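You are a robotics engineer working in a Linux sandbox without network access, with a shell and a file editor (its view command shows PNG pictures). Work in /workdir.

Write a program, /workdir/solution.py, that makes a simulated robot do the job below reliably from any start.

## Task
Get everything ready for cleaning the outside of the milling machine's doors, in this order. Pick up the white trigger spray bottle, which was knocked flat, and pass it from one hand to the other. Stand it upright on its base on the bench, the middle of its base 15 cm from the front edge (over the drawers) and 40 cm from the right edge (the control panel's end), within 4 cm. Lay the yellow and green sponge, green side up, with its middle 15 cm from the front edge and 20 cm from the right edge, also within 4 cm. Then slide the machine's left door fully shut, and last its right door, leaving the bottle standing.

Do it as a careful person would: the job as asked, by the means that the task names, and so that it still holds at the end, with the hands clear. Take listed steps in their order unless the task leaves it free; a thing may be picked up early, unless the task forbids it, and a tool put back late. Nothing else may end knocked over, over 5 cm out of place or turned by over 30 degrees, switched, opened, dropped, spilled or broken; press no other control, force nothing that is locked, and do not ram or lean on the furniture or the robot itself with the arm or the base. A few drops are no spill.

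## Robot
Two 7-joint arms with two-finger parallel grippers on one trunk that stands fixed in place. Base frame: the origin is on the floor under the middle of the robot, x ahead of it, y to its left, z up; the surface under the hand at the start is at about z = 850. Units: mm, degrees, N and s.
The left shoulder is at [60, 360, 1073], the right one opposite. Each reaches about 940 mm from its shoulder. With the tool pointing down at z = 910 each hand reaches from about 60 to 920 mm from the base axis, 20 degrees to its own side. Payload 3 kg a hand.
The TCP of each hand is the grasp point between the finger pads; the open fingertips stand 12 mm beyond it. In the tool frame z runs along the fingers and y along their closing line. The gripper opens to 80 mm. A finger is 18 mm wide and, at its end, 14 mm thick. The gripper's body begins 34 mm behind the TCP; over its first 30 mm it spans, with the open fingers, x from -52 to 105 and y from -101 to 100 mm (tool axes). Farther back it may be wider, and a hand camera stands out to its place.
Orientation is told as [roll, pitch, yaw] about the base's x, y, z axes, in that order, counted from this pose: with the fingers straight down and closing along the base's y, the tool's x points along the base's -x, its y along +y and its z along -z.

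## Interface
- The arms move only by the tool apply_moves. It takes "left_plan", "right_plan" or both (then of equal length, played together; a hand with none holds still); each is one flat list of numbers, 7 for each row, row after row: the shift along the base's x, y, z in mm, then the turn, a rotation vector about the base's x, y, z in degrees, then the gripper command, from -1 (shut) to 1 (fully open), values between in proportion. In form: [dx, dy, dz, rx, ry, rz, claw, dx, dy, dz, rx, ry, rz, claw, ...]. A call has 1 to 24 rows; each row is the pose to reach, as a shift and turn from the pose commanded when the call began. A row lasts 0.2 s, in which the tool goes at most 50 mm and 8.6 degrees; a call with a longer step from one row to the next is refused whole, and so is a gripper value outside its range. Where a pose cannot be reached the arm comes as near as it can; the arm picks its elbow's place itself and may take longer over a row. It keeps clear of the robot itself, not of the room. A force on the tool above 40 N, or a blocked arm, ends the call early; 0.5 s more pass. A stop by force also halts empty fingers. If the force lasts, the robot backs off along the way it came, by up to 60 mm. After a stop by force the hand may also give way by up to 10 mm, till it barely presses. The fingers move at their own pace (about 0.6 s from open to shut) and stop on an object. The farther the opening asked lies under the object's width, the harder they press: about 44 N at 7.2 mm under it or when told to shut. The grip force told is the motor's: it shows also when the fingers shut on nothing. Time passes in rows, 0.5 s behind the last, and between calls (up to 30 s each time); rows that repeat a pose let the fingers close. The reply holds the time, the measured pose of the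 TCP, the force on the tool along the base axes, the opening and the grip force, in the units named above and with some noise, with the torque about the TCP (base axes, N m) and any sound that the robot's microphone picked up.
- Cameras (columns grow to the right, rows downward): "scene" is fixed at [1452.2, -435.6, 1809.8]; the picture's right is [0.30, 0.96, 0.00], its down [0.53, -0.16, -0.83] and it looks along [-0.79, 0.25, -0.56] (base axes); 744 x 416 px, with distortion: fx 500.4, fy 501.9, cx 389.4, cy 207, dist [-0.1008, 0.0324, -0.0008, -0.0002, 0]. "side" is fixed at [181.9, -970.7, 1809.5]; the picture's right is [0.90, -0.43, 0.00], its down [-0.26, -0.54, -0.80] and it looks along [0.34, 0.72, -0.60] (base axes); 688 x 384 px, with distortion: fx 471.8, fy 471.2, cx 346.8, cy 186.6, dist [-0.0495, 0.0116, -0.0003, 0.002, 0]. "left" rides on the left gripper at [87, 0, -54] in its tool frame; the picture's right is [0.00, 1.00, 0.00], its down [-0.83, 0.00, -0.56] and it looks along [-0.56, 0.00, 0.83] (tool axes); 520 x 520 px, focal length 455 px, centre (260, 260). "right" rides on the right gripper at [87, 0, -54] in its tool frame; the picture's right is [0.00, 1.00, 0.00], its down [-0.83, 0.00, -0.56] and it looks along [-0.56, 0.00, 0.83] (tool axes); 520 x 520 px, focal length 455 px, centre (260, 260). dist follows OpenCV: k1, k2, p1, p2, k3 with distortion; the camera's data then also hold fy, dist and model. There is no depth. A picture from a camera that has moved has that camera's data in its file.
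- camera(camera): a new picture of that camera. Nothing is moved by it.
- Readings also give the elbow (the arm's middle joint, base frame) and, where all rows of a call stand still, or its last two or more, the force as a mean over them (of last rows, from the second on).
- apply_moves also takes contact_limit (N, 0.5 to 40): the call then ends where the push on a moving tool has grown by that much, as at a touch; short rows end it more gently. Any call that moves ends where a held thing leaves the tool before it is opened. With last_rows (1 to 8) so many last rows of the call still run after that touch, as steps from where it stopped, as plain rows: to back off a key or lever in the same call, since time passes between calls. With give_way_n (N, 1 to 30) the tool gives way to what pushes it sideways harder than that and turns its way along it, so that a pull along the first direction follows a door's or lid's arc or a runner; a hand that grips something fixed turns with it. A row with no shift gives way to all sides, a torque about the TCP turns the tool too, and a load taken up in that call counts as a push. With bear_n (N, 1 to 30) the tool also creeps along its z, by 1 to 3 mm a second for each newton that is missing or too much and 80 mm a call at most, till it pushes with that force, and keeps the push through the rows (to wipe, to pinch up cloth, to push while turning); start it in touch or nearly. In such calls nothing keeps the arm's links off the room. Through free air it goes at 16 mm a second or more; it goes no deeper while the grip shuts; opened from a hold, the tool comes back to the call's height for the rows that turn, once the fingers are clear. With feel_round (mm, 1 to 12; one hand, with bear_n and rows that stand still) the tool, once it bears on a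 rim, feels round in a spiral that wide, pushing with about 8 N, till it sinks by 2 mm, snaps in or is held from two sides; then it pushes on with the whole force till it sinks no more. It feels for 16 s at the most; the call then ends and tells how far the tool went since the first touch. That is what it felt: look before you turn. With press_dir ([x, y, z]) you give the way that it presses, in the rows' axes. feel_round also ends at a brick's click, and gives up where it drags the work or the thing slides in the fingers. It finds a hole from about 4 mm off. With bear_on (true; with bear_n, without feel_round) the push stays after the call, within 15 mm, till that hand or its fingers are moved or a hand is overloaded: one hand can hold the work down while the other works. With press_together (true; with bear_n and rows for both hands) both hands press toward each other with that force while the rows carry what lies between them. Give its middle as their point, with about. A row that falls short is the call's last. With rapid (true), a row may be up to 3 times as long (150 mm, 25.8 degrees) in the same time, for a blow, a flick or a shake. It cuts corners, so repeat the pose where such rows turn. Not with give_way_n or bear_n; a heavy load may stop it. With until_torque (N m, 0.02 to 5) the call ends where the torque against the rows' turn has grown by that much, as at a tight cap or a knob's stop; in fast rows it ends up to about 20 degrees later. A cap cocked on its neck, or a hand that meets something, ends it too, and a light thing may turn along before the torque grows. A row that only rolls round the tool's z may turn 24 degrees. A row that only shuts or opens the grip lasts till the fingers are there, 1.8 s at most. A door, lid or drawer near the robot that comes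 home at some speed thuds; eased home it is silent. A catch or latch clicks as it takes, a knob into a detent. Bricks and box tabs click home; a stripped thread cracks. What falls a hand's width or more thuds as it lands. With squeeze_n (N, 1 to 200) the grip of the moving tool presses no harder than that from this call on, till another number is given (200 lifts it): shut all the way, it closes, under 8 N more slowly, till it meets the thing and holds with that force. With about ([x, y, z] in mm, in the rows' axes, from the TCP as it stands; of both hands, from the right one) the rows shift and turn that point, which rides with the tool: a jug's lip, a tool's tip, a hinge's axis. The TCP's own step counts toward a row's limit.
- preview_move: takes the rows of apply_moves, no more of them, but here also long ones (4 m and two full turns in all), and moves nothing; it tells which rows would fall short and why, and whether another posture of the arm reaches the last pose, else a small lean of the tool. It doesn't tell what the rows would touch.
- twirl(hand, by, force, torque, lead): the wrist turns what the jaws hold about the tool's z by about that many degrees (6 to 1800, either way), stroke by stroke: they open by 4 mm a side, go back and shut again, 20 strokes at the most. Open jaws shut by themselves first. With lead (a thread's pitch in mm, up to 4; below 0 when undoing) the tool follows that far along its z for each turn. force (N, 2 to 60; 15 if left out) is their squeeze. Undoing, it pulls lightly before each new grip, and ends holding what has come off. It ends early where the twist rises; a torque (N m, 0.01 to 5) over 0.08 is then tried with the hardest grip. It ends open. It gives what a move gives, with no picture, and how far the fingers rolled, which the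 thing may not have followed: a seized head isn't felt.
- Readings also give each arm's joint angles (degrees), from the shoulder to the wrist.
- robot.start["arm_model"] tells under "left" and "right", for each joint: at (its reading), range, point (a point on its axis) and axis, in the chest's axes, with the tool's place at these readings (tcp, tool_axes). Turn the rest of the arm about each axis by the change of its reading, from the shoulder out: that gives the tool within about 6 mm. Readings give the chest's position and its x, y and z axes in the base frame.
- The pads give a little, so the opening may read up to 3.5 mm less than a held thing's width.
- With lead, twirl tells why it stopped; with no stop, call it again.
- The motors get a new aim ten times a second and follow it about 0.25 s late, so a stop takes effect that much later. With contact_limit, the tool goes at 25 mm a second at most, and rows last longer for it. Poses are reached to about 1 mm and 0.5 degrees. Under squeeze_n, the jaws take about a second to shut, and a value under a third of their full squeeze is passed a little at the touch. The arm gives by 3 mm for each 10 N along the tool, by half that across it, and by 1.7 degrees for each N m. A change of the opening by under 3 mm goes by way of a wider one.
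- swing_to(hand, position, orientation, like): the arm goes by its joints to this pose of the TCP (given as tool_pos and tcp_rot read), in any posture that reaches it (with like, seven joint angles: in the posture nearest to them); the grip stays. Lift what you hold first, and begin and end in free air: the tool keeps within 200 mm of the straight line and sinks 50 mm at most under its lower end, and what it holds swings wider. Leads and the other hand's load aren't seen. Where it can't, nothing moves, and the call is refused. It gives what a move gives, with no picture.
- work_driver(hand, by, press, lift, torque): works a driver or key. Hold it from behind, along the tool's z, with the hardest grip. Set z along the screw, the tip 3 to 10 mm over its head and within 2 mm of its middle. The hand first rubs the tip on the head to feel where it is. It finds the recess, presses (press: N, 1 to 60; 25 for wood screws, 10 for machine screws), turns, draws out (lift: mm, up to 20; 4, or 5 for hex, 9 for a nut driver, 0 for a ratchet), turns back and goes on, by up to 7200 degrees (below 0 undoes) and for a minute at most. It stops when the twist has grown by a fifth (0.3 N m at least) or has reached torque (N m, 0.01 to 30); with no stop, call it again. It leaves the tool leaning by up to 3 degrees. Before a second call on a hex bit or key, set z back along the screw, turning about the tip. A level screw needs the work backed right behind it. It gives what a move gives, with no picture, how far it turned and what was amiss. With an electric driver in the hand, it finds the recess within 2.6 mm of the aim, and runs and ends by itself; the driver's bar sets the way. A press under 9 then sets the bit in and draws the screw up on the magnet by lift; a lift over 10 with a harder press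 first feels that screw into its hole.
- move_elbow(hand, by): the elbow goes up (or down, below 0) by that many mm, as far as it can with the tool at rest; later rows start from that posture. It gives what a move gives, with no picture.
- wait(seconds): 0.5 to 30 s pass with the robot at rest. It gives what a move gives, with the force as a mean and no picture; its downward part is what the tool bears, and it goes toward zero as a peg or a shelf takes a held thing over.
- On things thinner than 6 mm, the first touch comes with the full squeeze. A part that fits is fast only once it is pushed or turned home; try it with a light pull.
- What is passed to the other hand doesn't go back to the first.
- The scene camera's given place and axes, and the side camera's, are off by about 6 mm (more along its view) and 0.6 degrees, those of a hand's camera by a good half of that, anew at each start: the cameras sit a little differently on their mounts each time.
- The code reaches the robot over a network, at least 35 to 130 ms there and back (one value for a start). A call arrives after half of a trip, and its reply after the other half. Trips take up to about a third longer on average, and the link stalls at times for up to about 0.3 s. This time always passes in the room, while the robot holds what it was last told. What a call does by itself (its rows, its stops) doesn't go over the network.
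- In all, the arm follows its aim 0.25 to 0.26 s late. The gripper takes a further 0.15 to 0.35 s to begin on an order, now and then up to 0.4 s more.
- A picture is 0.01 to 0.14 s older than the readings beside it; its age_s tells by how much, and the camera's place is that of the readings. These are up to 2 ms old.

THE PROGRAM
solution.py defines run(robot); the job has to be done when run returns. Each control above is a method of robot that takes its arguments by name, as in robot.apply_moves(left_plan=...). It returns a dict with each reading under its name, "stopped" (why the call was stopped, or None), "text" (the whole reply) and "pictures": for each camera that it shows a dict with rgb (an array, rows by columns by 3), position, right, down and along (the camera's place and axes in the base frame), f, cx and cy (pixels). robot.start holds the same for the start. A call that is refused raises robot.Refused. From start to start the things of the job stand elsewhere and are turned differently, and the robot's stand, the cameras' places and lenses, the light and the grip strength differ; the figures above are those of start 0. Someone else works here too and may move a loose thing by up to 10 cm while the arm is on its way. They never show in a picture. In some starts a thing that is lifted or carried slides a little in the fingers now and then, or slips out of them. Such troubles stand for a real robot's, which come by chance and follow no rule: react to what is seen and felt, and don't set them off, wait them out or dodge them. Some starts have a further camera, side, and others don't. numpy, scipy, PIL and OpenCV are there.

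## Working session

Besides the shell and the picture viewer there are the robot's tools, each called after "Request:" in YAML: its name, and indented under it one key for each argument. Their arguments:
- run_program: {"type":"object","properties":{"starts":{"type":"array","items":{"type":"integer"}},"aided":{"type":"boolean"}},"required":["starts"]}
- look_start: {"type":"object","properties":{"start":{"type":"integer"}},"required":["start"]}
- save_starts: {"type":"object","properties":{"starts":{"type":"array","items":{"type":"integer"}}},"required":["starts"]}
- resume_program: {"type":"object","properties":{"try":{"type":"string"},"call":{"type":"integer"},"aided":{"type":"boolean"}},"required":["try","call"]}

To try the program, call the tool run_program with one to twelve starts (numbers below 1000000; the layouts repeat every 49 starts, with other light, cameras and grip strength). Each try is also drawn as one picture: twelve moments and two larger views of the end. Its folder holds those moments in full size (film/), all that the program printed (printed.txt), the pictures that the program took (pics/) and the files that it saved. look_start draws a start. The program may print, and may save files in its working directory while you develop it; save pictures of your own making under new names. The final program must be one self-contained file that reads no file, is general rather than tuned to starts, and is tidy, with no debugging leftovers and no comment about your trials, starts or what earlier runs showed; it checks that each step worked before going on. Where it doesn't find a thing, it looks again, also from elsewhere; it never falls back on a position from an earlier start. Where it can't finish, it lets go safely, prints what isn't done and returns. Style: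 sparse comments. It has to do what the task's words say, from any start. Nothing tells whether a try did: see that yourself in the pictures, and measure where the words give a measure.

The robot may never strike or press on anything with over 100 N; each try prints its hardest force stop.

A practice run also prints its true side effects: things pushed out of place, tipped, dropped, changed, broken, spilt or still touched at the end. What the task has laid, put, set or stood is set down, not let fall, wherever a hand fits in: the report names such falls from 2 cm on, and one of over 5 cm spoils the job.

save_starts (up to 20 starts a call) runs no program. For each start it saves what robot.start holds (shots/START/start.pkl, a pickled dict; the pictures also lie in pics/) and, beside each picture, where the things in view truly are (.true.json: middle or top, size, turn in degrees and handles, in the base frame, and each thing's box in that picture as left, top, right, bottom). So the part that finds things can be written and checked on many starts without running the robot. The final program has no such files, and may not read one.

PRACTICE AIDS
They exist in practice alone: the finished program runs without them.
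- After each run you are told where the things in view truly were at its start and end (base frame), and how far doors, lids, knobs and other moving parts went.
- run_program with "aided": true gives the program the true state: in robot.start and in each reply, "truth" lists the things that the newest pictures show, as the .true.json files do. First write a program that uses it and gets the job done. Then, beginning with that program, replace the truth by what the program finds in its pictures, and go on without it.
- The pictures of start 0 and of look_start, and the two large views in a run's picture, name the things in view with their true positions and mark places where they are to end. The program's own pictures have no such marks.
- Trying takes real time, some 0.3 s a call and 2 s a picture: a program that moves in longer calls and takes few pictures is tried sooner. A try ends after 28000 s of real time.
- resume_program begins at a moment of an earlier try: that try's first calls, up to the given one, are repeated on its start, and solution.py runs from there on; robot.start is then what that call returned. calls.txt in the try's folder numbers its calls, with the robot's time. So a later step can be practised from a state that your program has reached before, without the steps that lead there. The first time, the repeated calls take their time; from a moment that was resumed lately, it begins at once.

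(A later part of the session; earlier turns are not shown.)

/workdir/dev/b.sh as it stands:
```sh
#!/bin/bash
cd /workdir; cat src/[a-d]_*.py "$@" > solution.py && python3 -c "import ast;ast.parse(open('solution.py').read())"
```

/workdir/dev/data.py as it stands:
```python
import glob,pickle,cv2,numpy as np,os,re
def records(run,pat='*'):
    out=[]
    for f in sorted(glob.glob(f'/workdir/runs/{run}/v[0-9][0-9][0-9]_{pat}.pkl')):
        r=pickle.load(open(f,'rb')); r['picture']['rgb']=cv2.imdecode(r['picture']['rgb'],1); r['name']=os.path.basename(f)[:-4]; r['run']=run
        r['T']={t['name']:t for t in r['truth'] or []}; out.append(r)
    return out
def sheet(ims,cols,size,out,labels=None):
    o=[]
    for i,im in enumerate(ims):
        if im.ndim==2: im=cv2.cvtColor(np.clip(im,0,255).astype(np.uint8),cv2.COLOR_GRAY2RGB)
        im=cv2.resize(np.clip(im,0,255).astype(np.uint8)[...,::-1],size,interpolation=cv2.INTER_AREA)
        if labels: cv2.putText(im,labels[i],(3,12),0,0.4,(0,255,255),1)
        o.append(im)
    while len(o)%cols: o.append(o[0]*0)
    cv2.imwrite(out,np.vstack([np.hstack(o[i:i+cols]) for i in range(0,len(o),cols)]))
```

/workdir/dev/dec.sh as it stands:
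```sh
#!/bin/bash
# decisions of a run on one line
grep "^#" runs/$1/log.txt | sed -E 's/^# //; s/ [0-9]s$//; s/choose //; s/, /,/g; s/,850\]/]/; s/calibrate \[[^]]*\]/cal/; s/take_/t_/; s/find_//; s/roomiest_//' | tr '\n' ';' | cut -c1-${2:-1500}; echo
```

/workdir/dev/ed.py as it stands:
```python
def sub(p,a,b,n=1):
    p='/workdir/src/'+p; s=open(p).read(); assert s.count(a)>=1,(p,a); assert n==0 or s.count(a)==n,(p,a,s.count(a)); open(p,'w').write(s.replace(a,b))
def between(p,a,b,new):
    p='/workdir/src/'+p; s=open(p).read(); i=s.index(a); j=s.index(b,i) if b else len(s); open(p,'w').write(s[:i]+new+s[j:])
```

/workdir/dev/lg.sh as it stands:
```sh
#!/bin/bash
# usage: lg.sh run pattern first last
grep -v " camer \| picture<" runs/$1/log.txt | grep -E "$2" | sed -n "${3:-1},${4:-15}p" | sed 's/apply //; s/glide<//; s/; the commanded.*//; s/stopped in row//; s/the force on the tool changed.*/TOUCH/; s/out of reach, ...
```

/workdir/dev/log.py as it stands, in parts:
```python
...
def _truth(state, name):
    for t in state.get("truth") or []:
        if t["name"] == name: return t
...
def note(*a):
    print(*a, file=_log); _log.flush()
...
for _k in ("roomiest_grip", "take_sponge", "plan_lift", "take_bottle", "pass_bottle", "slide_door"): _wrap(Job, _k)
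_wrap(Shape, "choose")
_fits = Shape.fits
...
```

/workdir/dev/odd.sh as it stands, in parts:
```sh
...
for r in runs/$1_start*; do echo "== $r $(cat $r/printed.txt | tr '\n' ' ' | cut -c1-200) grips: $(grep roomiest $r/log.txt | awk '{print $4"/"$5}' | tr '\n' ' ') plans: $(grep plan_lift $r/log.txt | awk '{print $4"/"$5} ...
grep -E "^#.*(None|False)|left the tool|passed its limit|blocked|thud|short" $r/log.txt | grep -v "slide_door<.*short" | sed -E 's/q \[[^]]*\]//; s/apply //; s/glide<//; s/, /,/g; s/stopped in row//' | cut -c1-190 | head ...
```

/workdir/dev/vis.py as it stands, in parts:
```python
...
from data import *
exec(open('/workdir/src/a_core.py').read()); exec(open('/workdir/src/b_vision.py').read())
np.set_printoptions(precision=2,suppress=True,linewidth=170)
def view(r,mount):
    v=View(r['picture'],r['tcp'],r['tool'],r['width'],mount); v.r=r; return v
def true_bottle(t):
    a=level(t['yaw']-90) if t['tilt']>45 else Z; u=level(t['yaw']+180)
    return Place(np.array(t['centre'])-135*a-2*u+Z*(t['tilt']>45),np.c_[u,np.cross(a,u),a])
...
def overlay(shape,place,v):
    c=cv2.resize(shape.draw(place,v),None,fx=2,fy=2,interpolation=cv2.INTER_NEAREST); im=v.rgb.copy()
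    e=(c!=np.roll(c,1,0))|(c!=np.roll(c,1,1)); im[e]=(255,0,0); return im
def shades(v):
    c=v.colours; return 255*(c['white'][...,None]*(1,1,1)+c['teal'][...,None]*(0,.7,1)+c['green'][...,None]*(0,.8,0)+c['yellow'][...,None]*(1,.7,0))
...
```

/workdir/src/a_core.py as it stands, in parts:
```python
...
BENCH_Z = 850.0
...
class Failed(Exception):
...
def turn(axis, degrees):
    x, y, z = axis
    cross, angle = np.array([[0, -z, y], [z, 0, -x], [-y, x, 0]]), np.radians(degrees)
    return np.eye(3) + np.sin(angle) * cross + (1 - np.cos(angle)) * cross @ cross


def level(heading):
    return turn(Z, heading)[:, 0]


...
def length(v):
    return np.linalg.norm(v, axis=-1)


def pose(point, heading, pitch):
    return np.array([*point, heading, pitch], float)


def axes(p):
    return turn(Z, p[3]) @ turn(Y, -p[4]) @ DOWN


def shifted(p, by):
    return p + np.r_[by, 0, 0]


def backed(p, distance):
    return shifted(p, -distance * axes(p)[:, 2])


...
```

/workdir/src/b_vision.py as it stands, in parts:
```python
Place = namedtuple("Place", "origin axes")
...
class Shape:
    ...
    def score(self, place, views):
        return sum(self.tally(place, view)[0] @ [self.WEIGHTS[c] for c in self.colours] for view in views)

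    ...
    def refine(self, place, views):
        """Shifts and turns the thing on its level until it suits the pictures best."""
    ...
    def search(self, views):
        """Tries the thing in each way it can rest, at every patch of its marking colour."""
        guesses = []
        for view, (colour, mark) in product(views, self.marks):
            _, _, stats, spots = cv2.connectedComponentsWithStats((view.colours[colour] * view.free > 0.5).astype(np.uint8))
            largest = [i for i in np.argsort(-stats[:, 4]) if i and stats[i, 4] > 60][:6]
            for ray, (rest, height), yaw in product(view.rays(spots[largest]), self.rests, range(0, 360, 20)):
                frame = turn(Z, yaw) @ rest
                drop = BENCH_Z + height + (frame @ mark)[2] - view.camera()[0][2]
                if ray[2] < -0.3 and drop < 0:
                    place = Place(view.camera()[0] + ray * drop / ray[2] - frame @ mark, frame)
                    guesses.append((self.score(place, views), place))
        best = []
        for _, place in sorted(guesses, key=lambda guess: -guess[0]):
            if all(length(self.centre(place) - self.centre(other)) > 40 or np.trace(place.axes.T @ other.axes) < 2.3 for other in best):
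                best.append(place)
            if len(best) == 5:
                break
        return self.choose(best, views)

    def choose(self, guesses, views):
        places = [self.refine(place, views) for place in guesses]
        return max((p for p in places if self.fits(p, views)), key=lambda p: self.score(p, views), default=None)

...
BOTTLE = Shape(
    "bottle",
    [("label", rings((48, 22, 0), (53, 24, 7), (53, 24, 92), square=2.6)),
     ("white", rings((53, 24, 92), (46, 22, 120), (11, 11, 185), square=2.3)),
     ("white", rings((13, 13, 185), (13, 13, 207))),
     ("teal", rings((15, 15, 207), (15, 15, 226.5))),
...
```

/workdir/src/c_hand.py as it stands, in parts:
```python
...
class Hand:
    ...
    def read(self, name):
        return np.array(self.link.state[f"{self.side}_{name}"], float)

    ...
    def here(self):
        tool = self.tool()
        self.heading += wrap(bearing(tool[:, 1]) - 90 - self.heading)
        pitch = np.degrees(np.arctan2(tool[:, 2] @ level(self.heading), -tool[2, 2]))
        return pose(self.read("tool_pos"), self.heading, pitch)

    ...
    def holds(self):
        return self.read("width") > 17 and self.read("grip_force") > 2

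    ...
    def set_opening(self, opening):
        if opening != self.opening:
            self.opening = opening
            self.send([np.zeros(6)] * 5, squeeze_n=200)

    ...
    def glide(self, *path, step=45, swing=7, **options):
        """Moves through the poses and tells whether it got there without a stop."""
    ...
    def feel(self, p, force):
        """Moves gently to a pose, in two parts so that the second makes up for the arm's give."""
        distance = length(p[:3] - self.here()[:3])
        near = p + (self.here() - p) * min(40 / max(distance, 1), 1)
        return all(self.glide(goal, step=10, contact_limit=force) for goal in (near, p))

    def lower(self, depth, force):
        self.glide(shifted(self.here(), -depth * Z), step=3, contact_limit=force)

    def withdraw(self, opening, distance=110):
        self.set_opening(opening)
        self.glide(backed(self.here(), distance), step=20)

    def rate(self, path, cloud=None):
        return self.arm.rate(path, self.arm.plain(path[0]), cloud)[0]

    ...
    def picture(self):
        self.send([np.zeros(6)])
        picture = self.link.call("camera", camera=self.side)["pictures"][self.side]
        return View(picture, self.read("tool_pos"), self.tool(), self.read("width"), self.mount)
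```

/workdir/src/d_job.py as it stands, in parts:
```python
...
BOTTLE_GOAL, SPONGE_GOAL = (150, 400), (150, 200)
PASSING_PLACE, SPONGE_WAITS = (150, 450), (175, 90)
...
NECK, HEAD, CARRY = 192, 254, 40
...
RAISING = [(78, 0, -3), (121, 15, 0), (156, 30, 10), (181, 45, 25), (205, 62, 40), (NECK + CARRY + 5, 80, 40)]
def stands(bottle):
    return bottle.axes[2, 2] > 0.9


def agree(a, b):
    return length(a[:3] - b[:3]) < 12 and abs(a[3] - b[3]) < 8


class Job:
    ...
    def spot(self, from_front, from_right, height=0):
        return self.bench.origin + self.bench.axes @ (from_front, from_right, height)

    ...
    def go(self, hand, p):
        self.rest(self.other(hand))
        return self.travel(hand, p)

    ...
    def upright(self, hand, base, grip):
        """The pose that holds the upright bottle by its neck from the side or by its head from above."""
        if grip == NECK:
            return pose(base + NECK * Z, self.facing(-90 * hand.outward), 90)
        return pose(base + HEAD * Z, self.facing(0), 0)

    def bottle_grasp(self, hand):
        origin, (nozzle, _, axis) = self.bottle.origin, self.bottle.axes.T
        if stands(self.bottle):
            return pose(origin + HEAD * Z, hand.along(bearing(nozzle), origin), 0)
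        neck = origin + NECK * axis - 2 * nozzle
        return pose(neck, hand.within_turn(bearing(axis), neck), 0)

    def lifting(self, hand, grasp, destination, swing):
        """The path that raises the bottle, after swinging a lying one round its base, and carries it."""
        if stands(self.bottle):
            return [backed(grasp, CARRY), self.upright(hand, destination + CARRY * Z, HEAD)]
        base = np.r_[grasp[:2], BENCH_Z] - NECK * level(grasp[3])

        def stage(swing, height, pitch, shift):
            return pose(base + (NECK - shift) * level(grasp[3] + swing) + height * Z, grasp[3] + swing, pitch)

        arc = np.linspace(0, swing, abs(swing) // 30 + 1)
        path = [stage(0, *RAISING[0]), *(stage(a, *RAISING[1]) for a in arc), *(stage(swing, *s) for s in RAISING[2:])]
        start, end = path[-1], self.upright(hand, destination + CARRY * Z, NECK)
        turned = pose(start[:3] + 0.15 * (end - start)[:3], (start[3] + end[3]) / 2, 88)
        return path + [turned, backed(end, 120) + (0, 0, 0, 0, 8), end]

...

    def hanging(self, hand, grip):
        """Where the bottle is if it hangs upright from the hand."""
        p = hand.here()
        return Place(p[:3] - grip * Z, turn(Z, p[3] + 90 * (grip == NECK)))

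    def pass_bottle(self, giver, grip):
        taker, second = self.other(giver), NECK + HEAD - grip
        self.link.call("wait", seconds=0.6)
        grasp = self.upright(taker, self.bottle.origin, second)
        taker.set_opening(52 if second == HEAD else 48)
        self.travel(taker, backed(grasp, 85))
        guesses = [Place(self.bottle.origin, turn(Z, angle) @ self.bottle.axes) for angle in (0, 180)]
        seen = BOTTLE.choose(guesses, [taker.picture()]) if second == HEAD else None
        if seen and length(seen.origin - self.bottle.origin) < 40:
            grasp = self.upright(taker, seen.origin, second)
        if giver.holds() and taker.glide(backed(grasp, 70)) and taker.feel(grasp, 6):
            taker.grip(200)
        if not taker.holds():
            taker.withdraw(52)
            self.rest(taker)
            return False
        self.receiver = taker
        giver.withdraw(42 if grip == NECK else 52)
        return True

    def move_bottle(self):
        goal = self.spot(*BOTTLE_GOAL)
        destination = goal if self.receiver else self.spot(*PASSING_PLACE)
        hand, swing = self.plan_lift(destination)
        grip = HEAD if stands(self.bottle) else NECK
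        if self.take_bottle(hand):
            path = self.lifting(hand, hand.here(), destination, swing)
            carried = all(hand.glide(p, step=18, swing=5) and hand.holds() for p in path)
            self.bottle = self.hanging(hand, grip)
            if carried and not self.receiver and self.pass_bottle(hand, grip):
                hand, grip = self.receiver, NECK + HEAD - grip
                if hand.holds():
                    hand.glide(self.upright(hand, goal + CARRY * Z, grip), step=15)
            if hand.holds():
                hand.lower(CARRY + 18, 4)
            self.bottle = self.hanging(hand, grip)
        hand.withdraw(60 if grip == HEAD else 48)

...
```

Request:
run_program:
  starts: [8,10,4,5,6,7]
  aided: true

```text
start 8: the program ran to its end; ended at 315 s after 202 calls; force stops 0; side effects: none; picture: runs/016_start8/film.png
truly, at the start (base frame, mm): spray bottle middle [413.0, 311.0, 877.0], turned -51.0 degrees; loading bench top [535.0, 75.0, 850.0], turned -90.0 degrees; sponge middle [592.0, -34.0, 866.0]; left sliding door middle [969.0, 491.0, 1372.0], slid to 353.0 (shut 0.0, open 353.0); right sliding door middle [969.0, -626.0, 1372.0], slid to 353.0 (shut 0.0, open 353.0)
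truly, at the end (base frame, mm): spray bottle middle [372.0, -149.0, 985.0], turned 0.0 degrees; loading bench top [535.0, 75.0, 850.0], turned -90.0 degrees; sponge middle [376.0, -348.0, 866.0]; left sliding door middle [969.0, 491.0, 1372.0], slid to 353.0 (shut 0.0, open 353.0); right sliding door middle [969.0, -626.0, 1372.0], slid to 353.0 (shut 0.0, open 353.0); spray bottle trigger middle [336.0, -149.0, 1075.0], turned to -0.0 degrees (shut 0.0, open 20.0); scrap tin middle [560.0, 610.0, 880.0], turned -90.0 degrees
truly, parts that move: left sliding door slides from 0 (shut) to 353 (open) mm: 353 at the start, 353 to 353 on the way, 353 at the end; right sliding door slides from 0 (shut) to 353 (open) mm: 353 at the start, 353 to 353 on the way, 353 at the end; chuck lever turns from 0 (shut) to 100 (open) degrees: 90.2 at the start, 90.2 to 90.2 on the way, 90.2 at the end; right chuck jaw slides from 0 (shut) to 10 (open) mm: 7.9 at the start, 7.9 to 7.9 on the way, 7.9 at the end; left chuck jaw slides from 0 (shut) to 10 (open) mm: 7.9 at the start, 7.9 to 7.9 on the way, 7.9 at the end; rear chuck jaw slides from 0 (shut) to 10 (open) mm: 7.9 at the start, 7.9 to 7.9 on the way, 7.9 at the end; spray bottle trigger turns from 0 (shut) to 20 (open) degrees: -0 at the start, -0 to -0 on the way, -0 at the end; air valve lever turns from 0 (shut) to 90 (open) degrees: 90 at the start, 90 to 90 on the way, 90 at the end

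start 10: the program ran to its end; ended at 305 s after 190 calls; force stops 2, the hardest at 55 N; side effects: none; picture: runs/016_start10/film.png
truly, at the start (base frame, mm): spray bottle middle [413.0, 361.0, 877.0], turned -51.0 degrees; loading bench top [535.0, 125.0, 850.0], turned -90.0 degrees; sponge middle [449.0, 185.0, 866.0]; left sliding door middle [969.0, 541.0, 1372.0], slid to 353.0 (shut 0.0, open 353.0); right sliding door middle [969.0, -577.0, 1372.0], slid to 353.0 (shut 0.0, open 353.0)
truly, at the end (base frame, mm): spray bottle middle [369.0, -98.0, 985.0], turned 0.0 degrees; loading bench top [535.0, 125.0, 850.0], turned -90.0 degrees; sponge middle [376.0, -296.0, 866.0]; left sliding door middle [969.0, 541.0, 1372.0], slid to 353.0 (shut 0.0, open 353.0); right sliding door middle [969.0, -577.0, 1372.0], slid to 353.0 (shut 0.0, open 353.0); left chuck jaw middle [618.0, 398.0, 911.0], slid to 8.0 (shut 0.0, open 10.0)
truly, parts that move: left sliding door slides from 0 (shut) to 353 (open) mm: 353 at the start, 353 to 353 on the way, 353 at the end; right sliding door slides from 0 (shut) to 353 (open) mm: 353 at the start, 353 to 353 on the way, 353 at the end; chuck lever turns from 0 (shut) to 100 (open) degrees: 90.2 at the start, 90.2 to 92.4 on the way, 92.3 at the end; right chuck jaw slides from 0 (shut) to 10 (open) mm: 7.9 at the start, 7.9 to 8 on the way, 8 at the end; rear chuck jaw slides from 0 (shut) to 10 (open) mm: 7.9 at the start, 7.9 to 8 on the way, 8 at the end; left chuck jaw slides from 0 (shut) to 10 (open) mm: 7.9 at the start, 7.9 to 8 on the way, 8 at the end; spray bottle trigger turns from 0 (shut) to 20 (open) degrees: -0 at the start, -0 to -0 on the way, -0 at the end; vise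 switch turns from 0 (shut) to 90 (open) degrees: 0 at the start, 0 to 0 on the way, 0 at the end

start 4: the program ran to its end; ended at 366 s after 232 calls; force stops 0; side effects: spray is still touched; spray was dropped, not set down; picture: runs/016_start4/film.png
truly, at the start (base frame, mm): spray bottle middle [413.0, 311.0, 877.0], turned -51.0 degrees; loading bench top [535.0, 75.0, 850.0], turned -90.0 degrees; sponge middle [481.0, -22.0, 866.0]; left sliding door middle [969.0, 491.0, 1372.0], slid to 353.0 (shut 0.0, open 353.0); right sliding door middle [969.0, -626.0, 1372.0], slid to 353.0 (shut 0.0, open 353.0)
truly, at the end (base frame, mm): spray bottle middle [132.0, 140.0, 766.0], turned -26.0 degrees; loading bench top [535.0, 75.0, 850.0], turned -90.0 degrees; sponge middle [402.0, -457.0, 866.0]; left sliding door middle [969.0, 491.0, 1372.0], slid to 353.0 (shut 0.0, open 353.0); right sliding door middle [969.0, -626.0, 1372.0], slid to 353.0 (shut 0.0, open 353.0); scrap tin middle [560.0, 610.0, 880.0], turned -90.0 degrees
truly, parts that move: left sliding door slides from 0 (shut) to 353 (open) mm: 353 at the start, 353 to 353 on the way, 353 at the end; right sliding door slides from 0 (shut) to 353 (open) mm: 353 at the start, 353 to 353 on the way, 353 at the end; chuck lever turns from 0 (shut) to 100 (open) degrees: 90.2 at the start, 90.2 to 90.2 on the way, 90.2 at the end; right chuck jaw slides from 0 (shut) to 10 (open) mm: 7.9 at the start, 7.9 to 7.9 on the way, 7.9 at the end; left chuck jaw slides from 0 (shut) to 10 (open) mm: 7.9 at the start, 7.9 to 7.9 on the way, 7.9 at the end; rear chuck jaw slides from 0 (shut) to 10 (open) mm: 7.9 at the start, 7.9 to 7.9 on the way, 7.9 at the end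; spray bottle trigger turns from 0 (shut) to 20 (open) degrees: -0 at the start, -0 to -0 on the way, -0 at the end; air valve lever turns from 0 (shut) to 90 (open) degrees: 90 at the start, 90 to 90 on the way, 90 at the end
Stopped: the bottle was not found. Not done: pass the bottle and stand it up; lay the sponge; shut the left door; shut the right door; check the bottle and the sponge.

start 5: the program ran to its end; ended at 348 s after 212 calls; force stops 0; side effects: none; picture: runs/016_start5/film.png
truly, at the start (base frame, mm): spray bottle middle [413.0, 411.0, 877.0], turned -51.0 degrees; loading bench top [535.0, 175.0, 850.0], turned -90.0 degrees; sponge middle [464.0, 74.0, 866.0]; left sliding door middle [969.0, 591.0, 1372.0], slid to 353.0 (shut 0.0, open 353.0); right sliding door middle [969.0, -527.0, 1372.0], slid to 353.0 (shut 0.0, open 353.0)
truly, at the end (base frame, mm): spray bottle middle [357.0, 45.0, 985.0], turned -15.0 degrees; loading bench top [535.0, 175.0, 850.0], turned -90.0 degrees; sponge middle [403.0, -360.0, 866.0]; left sliding door middle [969.0, 591.0, 1372.0], slid to 353.0 (shut 0.0, open 353.0); right sliding door middle [969.0, -527.0, 1372.0], slid to 353.0 (shut 0.0, open 353.0); left chuck jaw middle [618.0, 448.0, 911.0], slid to 7.9 (shut 0.0, open 10.0); chuck lever middle [539.0, 351.0, 896.0], turned to 90.2 degrees (shut 0.0, open 100.0); round aluminium slug middle [640.0, 410.0, 917.0], turned -87.0 degrees
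truly, parts that move: left sliding door slides from 0 (shut) to 353 (open) mm: 353 at the start, 353 to 353 on the way, 353 at the end; right sliding door slides from 0 (shut) to 353 (open) mm: 353 at the start, 353 to 353 on the way, 353 at the end; chuck lever turns from 0 (shut) to 100 (open) degrees: 90.2 at the start, 90.2 to 90.2 on the way, 90.2 at the end; right chuck jaw slides from 0 (shut) to 10 (open) mm: 7.9 at the start, 7.9 to 7.9 on the way, 7.9 at the end; rear chuck jaw slides from 0 (shut) to 10 (open) mm: 7.9 at the start, 7.9 to 7.9 on the way, 7.9 at the end; left chuck jaw slides from 0 (shut) to 10 (open) mm: 7.9 at the start, 7.9 to 7.9 on the way, 7.9 at the end; spray bottle trigger turns from 0 (shut) to 20 (open) degrees: -0 at the start, -0 to -0 on the way, -0 at the end; vise switch turns from 0 (shut) to 90 (open) degrees: 0 at the start, 0 to 0 on the way, 0 at the end
Stopped: the bottle could not be stood in its place. Not done: pass the bottle and stand it up; lay the sponge; shut the left door; shut the right door; check the bottle and the sponge.

start 6: the program ran to its end; ended at 464 s after 266 calls; force stops 2, the hardest at 52 N; side effects: none; picture: runs/016_start6/film.png
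truly, at the start (base frame, mm): spray bottle middle [413.0, 361.0, 877.0], turned -51.0 degrees; loading bench top [535.0, 125.0, 850.0], turned -90.0 degrees; sponge middle [520.0, 53.0, 866.0]; left sliding door middle [969.0, 541.0, 1372.0], slid to 353.0 (shut 0.0, open 353.0); right sliding door middle [969.0, -577.0, 1372.0], slid to 353.0 (shut 0.0, open 353.0)
truly, at the end (base frame, mm): spray bottle middle [322.0, 388.0, 877.0], turned -98.0 degrees; loading bench top [535.0, 125.0, 850.0], turned -90.0 degrees; sponge middle [402.0, -405.0, 866.0]; left sliding door middle [969.0, 541.0, 1372.0], slid to 353.0 (shut 0.0, open 353.0); right sliding door middle [969.0, -577.0, 1372.0], slid to 353.0 (shut 0.0, open 353.0); spray bottle trigger middle [238.0, 438.0, 875.0], turned to -0.0 degrees (shut 0.0, open 20.0); left chuck jaw middle [618.0, 398.0, 911.0], slid to 8.0 (shut 0.0, open 10.0)
truly, parts that move: left sliding door slides from 0 (shut) to 353 (open) mm: 353 at the start, 353 to 353 on the way, 353 at the end; right sliding door slides from 0 (shut) to 353 (open) mm: 353 at the start, 353 to 353 on the way, 353 at the end; chuck lever turns from 0 (shut) to 100 (open) degrees: 90.2 at the start, 90.2 to 92.1 on the way, 92.1 at the end; right chuck jaw slides from 0 (shut) to 10 (open) mm: 7.9 at the start, 7.9 to 8 on the way, 8 at the end; rear chuck jaw slides from 0 (shut) to 10 (open) mm: 7.9 at the start, 7.9 to 8 on the way, 8 at the end; left chuck jaw slides from 0 (shut) to 10 (open) mm: 7.9 at the start, 7.9 to 8 on the way, 8 at the end; spray bottle trigger turns from 0 (shut) to 20 (open) degrees: -0 at the start, -0 to -0 on the way, -0 at the end; air valve lever turns from 0 (shut) to 90 (open) degrees: 90 at the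 start, 90 to 90 on the way, 90 at the end
Stopped: the bottle could not be stood in its place. Not done: pass the bottle and stand it up; lay the sponge; shut the left door; shut the right door; check the bottle and the sponge.

start 7: the program ran to its end; ended at 299 s after 180 calls; force stops 0; side effects: none; picture: runs/016_start7/film.png
truly, at the start (base frame, mm): spray bottle middle [413.0, 361.0, 877.0], turned -51.0 degrees; loading bench top [535.0, 125.0, 850.0], turned -90.0 degrees; sponge middle [532.0, 33.0, 866.0]; left sliding door middle [969.0, 541.0, 1372.0], slid to 353.0 (shut 0.0, open 353.0); right sliding door middle [969.0, -577.0, 1372.0], slid to 353.0 (shut 0.0, open 353.0)
truly, at the end (base frame, mm): spray bottle middle [372.0, -98.0, 985.0], turned 0.0 degrees; loading bench top [535.0, 125.0, 850.0], turned -90.0 degrees; sponge middle [376.0, -298.0, 866.0]; left sliding door middle [969.0, 541.0, 1372.0], slid to 353.0 (shut 0.0, open 353.0); right sliding door middle [969.0, -577.0, 1372.0], slid to 353.0 (shut 0.0, open 353.0); left chuck jaw middle [618.0, 398.0, 911.0], slid to 7.9 (shut 0.0, open 10.0)
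truly, parts that move: left sliding door slides from 0 (shut) to 353 (open) mm: 353 at the start, 353 to 353 on the way, 353 at the end; right sliding door slides from 0 (shut) to 353 (open) mm: 353 at the start, 353 to 353 on the way, 353 at the end; chuck lever turns from 0 (shut) to 100 (open) degrees: 90.2 at the start, 90.2 to 90.2 on the way, 90.2 at the end; right chuck jaw slides from 0 (shut) to 10 (open) mm: 7.9 at the start, 7.9 to 7.9 on the way, 7.9 at the end; rear chuck jaw slides from 0 (shut) to 10 (open) mm: 7.9 at the start, 7.9 to 7.9 on the way, 7.9 at the end; left chuck jaw slides from 0 (shut) to 10 (open) mm: 7.9 at the start, 7.9 to 7.9 on the way, 7.9 at the end; spray bottle trigger turns from 0 (shut) to 20 (open) degrees: -0 at the start, -0 to -0 on the way, -0 at the end; air valve lever turns from 0 (shut) to 90 (open) degrees: 90 at the start, 90 to 90 on the way, 90 at the end
```

```bash
cd /workdir && for s in 8 10 4 5 6 7; do echo "== $s"; dev/dec.sh 016_start$s 4000 | sed 's/.*staged/staged/' | cut -c1-560; grep -E "left the tool|passed its limit|thud" runs/016_start$s/log.txt | sed -E 's/q \[[^]]*\]//; s/apply //; s/glide<//; s/, /,/g; s/stopped in row//; s/S \[[^]]*\]//; s/353.0//g' | cut -c1-170 | head -4; done; grep "^%" runs/016_start5/log.txt | tail -7
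```

```text
== 8
staged stand 40 False;120 bottle [514,396,877] x131 z-139;130 bottle [519,392,877] x130 z-140;130 plan_lift left 0;133 bottle [517,394,877] x131 z-139;136 t_bottle True;152 bottle None;158 pass_bottle True;172 bottle [373,-149] x180 up;180 sponge [401,-457] x-89 up;184 sponge [403,-459] x-89 up;184 grip 0 0;188 t_sponge True;199 sponge [375,-347] x-88 up;

101 151.1 _staged<stand_bottle<run l [369,269,928] F [-1,0,0] w 0.0 16  B [413,310,877] -49.0 91     1 (left hand): the held thing left the tool; the commanded pose is no
== 10
staged lie -330 False;106 bottle [501,323,877] x111 z-159;114 bottle [503,319,877] x110 z-160;114 plan_lift left 0;119 bottle [501,319,877] x110 z-160;122 t_bottle True;138 bottle [374,-51,889] x-178 up;144 pass_bottle True;158 bottle [372,-97] x180 up;166 sponge [401,-406] x90 up;170 sponge [402,-408] x90 up;170 grip 0 0;174 t_sponge True;187 sponge [376,-295] x92 up;

94 148.2 _staged<stand_bottle<run l [342,266,938] F [-2,7,-2] w 34.2 44  B [392,287,923] -71.0 70     17 (left hand): the force on the tool passed its limit at 51 N (the 
95 150.1 _staged<stand_bottle<run l [339,267,936] F [-3,8,-2] w 34.7 44  B [390,288,922] -72.0 71     4 (left hand): the force on the tool passed its limit at 55 N (the r
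== 4
staged lie -30 True;114 bottle [262,-154,877] x-122 z-32;114 plan_lift right 135;120 bottle [261,-156,877] x-121 z-31;123 t_bottle True;148 bottle [-43,315,877] x-118 z-28;154 bottle None;164 bottle [86,238,877] x-0 z-90;172 bottle None;178 bottle [-101,21,877] x-81 z9;186 bottle None;192 bottle None;200 bottle None;206 bottle None;215 bottle None;222 bottle None;229 bottle None;

140 232.1 swing travel<look<circle<inspect r [187,-131,1270] F [0,0,0] w 48.2 0  B [131,140,766] -26.0 91     heard: thud
== 5
staged stand -25 True;114 bottle [360,43] x163 up;114 plan_lift right 0;118 bottle None;118 t_bottle False;127 bottle [359,43] x163 up;127 plan_lift right 0;131 bottle None;131 t_bottle False;140 bottle [359,43] x163 up;140 plan_lift right 0;144 bottle None;144 t_bottle False;153 bottle [359,43] x162 up;153 plan_lift right 0;157 bottle None;157 t_bottle False;166 bottle [359,43] x162 up;166 plan_lift right 0;170 bottle None;170 t_bottle False;181 bottle [360,43] x162 up;181 plan_lift right 0;185 bottle None;185 t_bottle False;194 bottle [359,43] x163 up;

== 6
staged lie -270 True;108 bottle [470,374,877] x125 z-145;121 bottle [473,367,877] x123 z-147;121 plan_lift right -135;127 bottle [472,373,877] x124 z-146;130 t_bottle True;148 bottle [453,359,877] x80 z170;148 plan_lift right 0;155 bottle [455,366,877] x81 z171;156 t_bottle False;168 bottle [453,361,877] x81 z171;168 plan_lift right 0;173 bottle [455,367,877] x82 z172;174 t_bottle False;186 bottle [453,360,877] x80 z170;186 plan_lift right 0;193 bottle [455,366,877] x81 z171;194 t_bottle False;206 bottle [453,361,877] x81 z171;206 plan_lift right 0;211 b

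94 143.8 _staged<stand_bottle<run l [351,264,935] F [-2,5,-2] w 35.8 30  B [400,290,921] -67.0 71     16 (left hand): the force on the tool passed its limit at 52 N (the 
95 145.0 _staged<stand_bottle<run l [349,262,932] F [-5,6,-2] w 36.8 30  B [397,288,920] -66.0 72     4 (left hand): the force on the tool passed its limit at 42 N (the r
== 7
staged lie -90 False;104 bottle [379,-5,877] x178 z-92;104 plan_lift left 0;107 bottle [378,-5,877] x178 z-92;110 t_bottle True;126 bottle [376,-47,888] x-176 up;132 pass_bottle True;148 bottle [373,-99] x179 up;156 sponge [401,-408] x92 up;160 sponge [402,-409] x91 up;160 grip 0 0;164 t_sponge True;177 sponge [376,-298] x91 up;

% 194 bottle False [360, 43, 850] x-21 up [88, 52, 90] 8669
% 198 bottle False [360, 43, 850] x163 up [96, 36, 98] 2722
% 207 bottle True [359, 43, 850] x163 up [89, 93, 98] 15246
% 207 bottle True [359, 43, 850] x164 up [89, 90, 98] 15156
% 207 bottle False [359, 43, 850] x-20 up [88, 52, 90] 8690
% 207 bottle True [359, 43, 850] x163 up [88, 93, 98] 15237
% 207 bottle False [359, 43, 850] x-20 up [88, 52, 90] 8684
```

```bash
cd /workdir && dev/lg.sh 016_start4 "^1(2[3-9]|3[0-9]|40) " 1 30 230 | sed -E 's/<move_bottle//; s/<stand_bottle//; s/<run//; s/S \[[^]]*\]//; s/353.0//g'; cd dev; cat > s1.py <<'E'
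from vis import *
ims=[]
for run,pat in(('016_start5','right_take_bottle'),('016_start8','pass'),('015_start106','pass')):
    r=records(run,'*'+pat+'*')[0]; v=view(r,r['mount'])
    t=true_bottle(r['T']['spray bottle']) if r['T'] else Place(np.array([377,-98,890.]),turn(Z,184)); p=BOTTLE.refine(t,[v])
    ims+=[overlay(BOTTLE,p,v),shades(v)]
sheet(ims,6,(320,320),'m1.png')
E
python3 s1.py
```

```text
123 200.7 grip<take_bottle r [425,-254,877] F [0,0,1] w 30.3 29 q [13,-5,3,160,1,25,47] B [376,-228,877] 60.0 91    
124 201.9 move_bottle r [428,-256,928] F [-1,0,-6] w 30.3 29 q [13,-14,3,158,1,36,46] B [381,-231,914] 60.0 73    
125 203.3 move_bottle r [426,-254,972] F [0,0,-4] w 30.3 29 q [10,-25,10,163,-14,33,62] B [383,-232,945] 60.0 57    
126 205.3 move_bottle r [454,-146,969] F [0,0,-5] w 30.3 29 q [22,-13,8,154,-11,26,37] B [405,-152,942] 94.0 59    
127 207.2 move_bottle r [417,-40,972] F [0,0,-3] w 30.3 29 q [34,-8,8,150,-1,23,7] B [380,-71,945] 128.0 57    
128 209.2 move_bottle r [327,27,972] F [0,-1,-4] w 30.3 29 q [47,-10,8,151,11,25,-23] B [314,-20,944] 162.0 57    
129 211.2 move_bottle r [218,34,971] F [1,-2,-5] w 30.3 29 q [61,-17,7,157,22,29,-55] B [234,-12,944] -164.0 58    
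130 212.4 move_bottle r [219,23,1006] F [0,0,-4] w 30.3 28 q [70,-26,-3,162,41,25,-72] B [232,-15,967] -164.0 42    
131 213.8 move_bottle r [224,10,1031] F [0,0,-4] w 30.3 28 q [82,-34,-18,166,59,20,-92] B [234,-15,982] -165.0 26    
132 215.2 move_bottle r [226,-5,1054] F [1,0,-8] w 30.2 29 q [90,-45,-32,168,78,18,-116] B [230,-10,999] -165.0 2    
133 216.6 move_bottle r [226,-4,1087] F [0,0,-9] w 30.2 28 q [94,-52,-42,168,95,26,-139] B [229,-3,1031] -165.0 4    
134 217.8 move_bottle r [250,-27,1086] F [0,0,-7] w 30.1 28 q [90,-55,-48,170,104,30,-152] B [252,-25,1029] -172.0 2    
135 219.0 move_bottle r [271,-65,1086] F [0,0,-8] w 30.1 29 q [80,-60,-51,174,90,32,-144] B [274,-63,1029] -173.0 3     right hand : row 3 (row 3: joint 4 at its end (1 is at the shoul
136 223.0 lower r [271,-64,1043] F [0,1,-6] w 30.1 28 q [85,-56,-62,173,91,34,-154] B [275,-63,986] -173.0 3     17 (right hand): TOUCH
137 225.3 set_opening<withdraw r [270,-64,1043] F [0,0,-1] w 48.0 0 q [85,-56,-62,174,91,34,-154] B [277,-56,985] -173.0 0    
138 226.1 withdraw r [272,-67,1043] F [0,-1,0] w 48.0 0 q [84,-56,-62,174,90,35,-153] B [277,-56,985] -173.0 0     right hand : row 1 (row 1: joint 4 at its end (1 is at the shoul
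139 227.0 travel<look<circle r [272,-66,1062] F [0,0,0] w 48.3 0 q [80,-55,-55,174,91,37,-149] B [277,-57,985] -173.0 0     right hand : row 1 (row 1: joint 4 at its end (1 is at the shoul
140 232.1 swing travel<look<circle<inspect r [187,-131,1270] F [0,0,0] w 48.2 0 q [58,-46,0,128,4,104,34] B [131,140,766] -26.0 91     heard: thud
```

View /workdir/dev/m1.png

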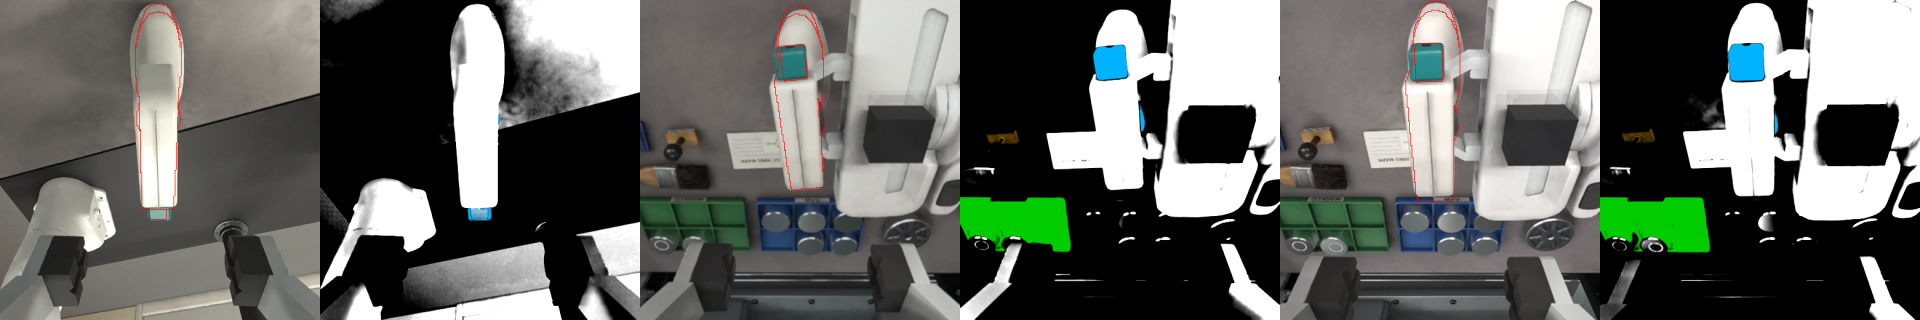

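```bash
cd /workdir/dev && cat > p.py <<'E'
from ed import *
between('d_job.py','    def lifting(','    def hanging(','''    def lifting(self, grasp, end, swing):
        """The path that raises the bottle, after swinging a lying one round its base, and carries it."""
        if stands(self.bottle):
            return [backed(grasp, CARRY), end]
        base = np.r_[grasp[:2], BENCH_Z] - NECK * level(grasp[3])

        def stage(swing, height, pitch, shift):
            return pose(base + (NECK - shift) * level(grasp[3] + swing) + height * Z, grasp[3] + swing, pitch)

        arc = np.linspace(0, swing, abs(swing) // 30 + 1)
        path = [stage(0, *RAISING[0]), *(stage(a, *RAISING[1]) for a in arc), *(stage(swing, *s) for s in RAISING[2:])]
        turned = pose(path[-1][:3] + 0.15 * (end - path[-1])[:3], (path[-1][3] + end[3]) / 2, 88)
        return path + ([end] if self.receiver else [turned, backed(end, 120) + (0, 0, 0, 0, 8), end])

    def plan_lift(self):
        """The hand, the pose where its carry ends and the swing that leave the arm most room."""
        destination = self.spot(*(BOTTLE_GOAL if self.receiver else PASSING_PLACE), CARRY)
        grip, swings = (HEAD, [0]) if stands(self.bottle) else (NECK, sorted(range(-180, 181, 30), key=abs))
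        hands, twists = ([self.receiver], (0, 25, 50)) if self.receiver else (self.hands, [0])
        best, most = None, 0
        for swing, hand, twist in product(swings, hands, twists):
            grasp, end = self.bottle_grasp(hand), self.upright(hand, destination, grip) - (0, 0, 0, twist * hand.outward, 0)
            path = self.lifting(grasp, end, swing)
            if grip == NECK and (path[-4][:3] - self.bench.origin) @ self.bench.axes[:, 0] < -30:
                continue
            room = hand.rate([backed(grasp, 95), grasp, *path, shifted(backed(end, 110), -CARRY * Z)])
            if room > most:
                best, most = (hand, end, swing), room
            if most > 15:
                break
        if best is None:
            raise Failed("the bottle lies where the arm can't raise it")
        return best

    def take_bottle(self, hand):
        hand.set_opening(52 if stands(self.bottle) else 48)
        for _ in range(3):
            grasp = self.bottle_grasp(hand)
            self.go(hand, backed(grasp, 95))
            views = [hand.picture()]
            self.bottle = BOTTLE.refine(self.bottle, views)
            if not (stands(self.bottle) or BOTTLE.fits(self.bottle, views)):
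                return False
            if agree(grasp, self.bottle_grasp(hand)):
                if hand.feel(self.bottle_grasp(hand), 8):
                    hand.grip(200)
                return hand.holds()
        return False

''')
sub('d_job.py','''        guesses = [Place(self.bottle.origin, turn(Z, angle) @ self.bottle.axes) for angle in (0, 180)]
        seen = BOTTLE.choose(guesses, [taker.picture()]) if second == HEAD else None
        if seen and length(seen.origin - self.bottle.origin) < 40:
            grasp = self.upright(taker, seen.origin, second)
''','''        views = [taker.picture()]
        fits = [BOTTLE.refine(Place(self.bottle.origin, turn(Z, angle) @ self.bottle.axes), views) for angle in (0, 180)]
        seen = max(fits, key=lambda place: BOTTLE.score(place, views))
        if second == HEAD and length(seen.origin - self.bottle.origin) < 30:
            grasp = self.upright(taker, seen.origin, second)
''')
sub('d_job.py','''        goal = self.spot(*BOTTLE_GOAL)
        destination = goal if self.receiver else self.spot(*PASSING_PLACE)
        hand, swing = self.plan_lift(destination)
''','''        hand, end, swing = self.plan_lift()
''')
sub('d_job.py','self.lifting(hand, hand.here(), destination, swing)','self.lifting(hand.here(), end, swing)')
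sub('d_job.py','self.upright(hand, goal + CARRY * Z, grip)','self.upright(hand, self.spot(*BOTTLE_GOAL, CARRY), grip)')
sub('b_vision.py','''        return self.choose(best, views)

    def choose(self, guesses, views):
        places = [self.refine(place, views) for place in guesses]
''','''        places = [self.refine(place, views) for place in best]
''')
E
python3 p.py; sed -i 's/_wrap(Shape, "choose")/_wrap(Shape, "search")/' log.py; sed -i 's/s\/choose \/\//s\/search \/\//' dec.sh
cat > plan.py <<'E'
import pickle,sys,time
exec(''.join(open('/workdir/src/'+f).read() for f in('a_core.py','b_vision.py','c_hand.py','d_job.py')))
class R: start=pickle.load(open('/workdir/shots/0/start.pkl','rb'))
j=Job(R)
for top in((535,75),(585,175)):
  j.bench=Place(np.array([top[0]-305,top[1]-625,850.]),np.eye(3))
  for rec in(j.right,None):
    j.receiver=rec
    for base in((150,400),(260,450)):
        out=[]
        for h in range(-180,180,45):
            j.bottle=Place(j.spot(*base,27),np.c_[level(h-90),-Z,level(h)])
            try: hand,end,sw=j.plan_lift(); g=j.bottle_grasp(hand); out.append('%d:%s%d/%d(%d)'%(h,hand.side[0],sw,end[3],hand.rate([backed(g,95),g,*j.lifting(g,end,sw),shifted(backed(end,110),-40*Z)])))
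            except Failed: out.append('%d:--'%h)
        print(top,rec and 'P',base,*out,flush=True)
E
time python3 plan.py
```

```text
(535, 75) P (150, 400) -180:-- -135:-- -90:r150/90(13) -45:r120/90(28) 0:r60/90(28) 45:r30/90(28) 90:r0/90(27) 135:r0/90(26)
(535, 75) P (260, 450) -180:r0/90(23) -135:r0/90(13) -90:r180/90(12) -45:r120/90(16) 0:r90/90(28) 45:r30/90(28) 90:r0/90(28) 135:r0/90(28)
(535, 75) None (150, 400) -180:l0/-90(39) -135:l0/-90(39) -90:l-30/-90(37) -45:l-90/-90(43) 0:r60/90(28) 45:r30/90(28) 90:r0/90(27) 135:l0/-90(40)
(535, 75) None (260, 450) -180:l0/-90(39) -135:l0/-90(38) -90:l0/-90(45) -45:r120/90(15) 0:r90/90(27) 45:r30/90(28) 90:r0/90(28) 135:l0/-90(39)
(585, 175) P (150, 400) -180:r0/90(25) -135:-- -90:r180/90(6) -45:r150/90(46) 0:r90/90(46) 45:r30/90(46) 90:r0/90(46) 135:r0/90(46)
(585, 175) P (260, 450) -180:r0/90(46) -135:r0/90(39) -90:r150/90(6) -45:r150/90(32) 0:r90/90(34) 45:r30/90(35) 90:r0/90(46) 135:r0/90(46)
(585, 175) None (150, 400) -180:l0/-90(46) -135:l0/-90(46) -90:l0/-90(46) -45:l-60/-90(45) 0:l-90/-90(17) 45:r30/90(46) 90:r0/90(46) 135:l0/-90(27)
(585, 175) None (260, 450) -180:l0/-90(46) -135:l0/-90(46) -90:l0/-90(45) -45:l-30/-90(28) 0:l-90/-90(32) 45:r30/90(27) 90:r0/90(46) 135:l0/-90(40)
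real	0m30.371s
user	0m30.204s
sys	0m0.090s
```

```bash
cd /workdir/dev && cat > p.py <<'E'
from ed import *
between('d_job.py','        hands, twists =','        if best is None:','''        best, most = None, 8
        for swing, hand in product(swings, [self.receiver] if self.receiver else self.hands):
            grasp, end = self.bottle_grasp(hand), self.upright(hand, destination, grip)
            foot = self.bottle.origin + (grip == NECK) * 150 * level(grasp[3] + swing)
            if (foot - self.bench.origin) @ self.bench.axes[:, 0] < -10:
                continue
            leaving = shifted(backed(end, 110), -CARRY * Z)
            room = hand.rate([backed(grasp, 95), grasp, *self.lifting(grasp, end, swing), leaving])
            if room > most:
                best, most = (hand, end, swing), room
            if most > 15:
                break
''')
E
python3 p.py; cat > stage.py <<'E'


# ---- practice overlay: leaves the bottle in an awkward state first
_CASES = {592: ("stand", -40, (150, 520), False), 449: ("lie", -290, (150, 450), False), 481: ("lie", -40, (130, 420), True),
          464: ("stand", -25, (130, 480), True), 520: ("lie", -270, (150, 420), True), 532: ("lie", -90, (150, 460), True),
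          429: ("lie", -230, (170, 420), True)}
_move = Job.move_bottle
def _staged(self):
    kind, angle, place, passed = _CASES[int(_truth(self.link.robot.start, "sponge")["centre"][0])]
    hand = self.left
    self.take_bottle(hand); g = hand.here(); base = self.spot(*place)
    if not all(hand.glide(p, step=18, swing=5) and hand.holds() for p in self.lifting(g, self.upright(hand, base + 40 * Z, NECK), 0)):
        hand.withdraw(48); return
    Job.move_bottle = _move
    if kind == "stand":
        hand.glide(hand.here() + (0, 0, 0, angle, 0)); hand.lower(60, 4); self.bottle = self.hanging(hand, NECK)
    else:
        at = lambda h, e: pose(base + 192 * np.cos(np.radians(e)) * level(h) + (192 * np.sin(np.radians(e)) + 27 * np.cos(np.radians(e))) * Z, h, e)
        hand.lower(60, 4)
        for p in [at(-90, e) for e in (80, 65, 50, 35, 25)] + [at(h, 25) - (0, 0, 0, 0, 20) for h in np.linspace(-90, angle, 8)] + [at(angle, 2)]: hand.glide(p, step=18, swing=5)
        self.bottle = Place(base + 27 * Z, np.c_[level(angle - 90), -Z, level(angle)])
    hand.withdraw(48)
    self.receiver = self.right if passed else None
    note("# staged", kind, angle, passed)
Job.move_bottle = _staged
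Job.shut_door = lambda self, hand: None
Job.check_bench = lambda self: None
_ms = Job.move_sponge
Job.move_sponge = lambda self, goal, tol: _ms(self, goal, tol) if goal == SPONGE_WAITS else None
E
cd ..; dev/b.sh dev/log.py dev/stage.py
```

```text
(no output)
```

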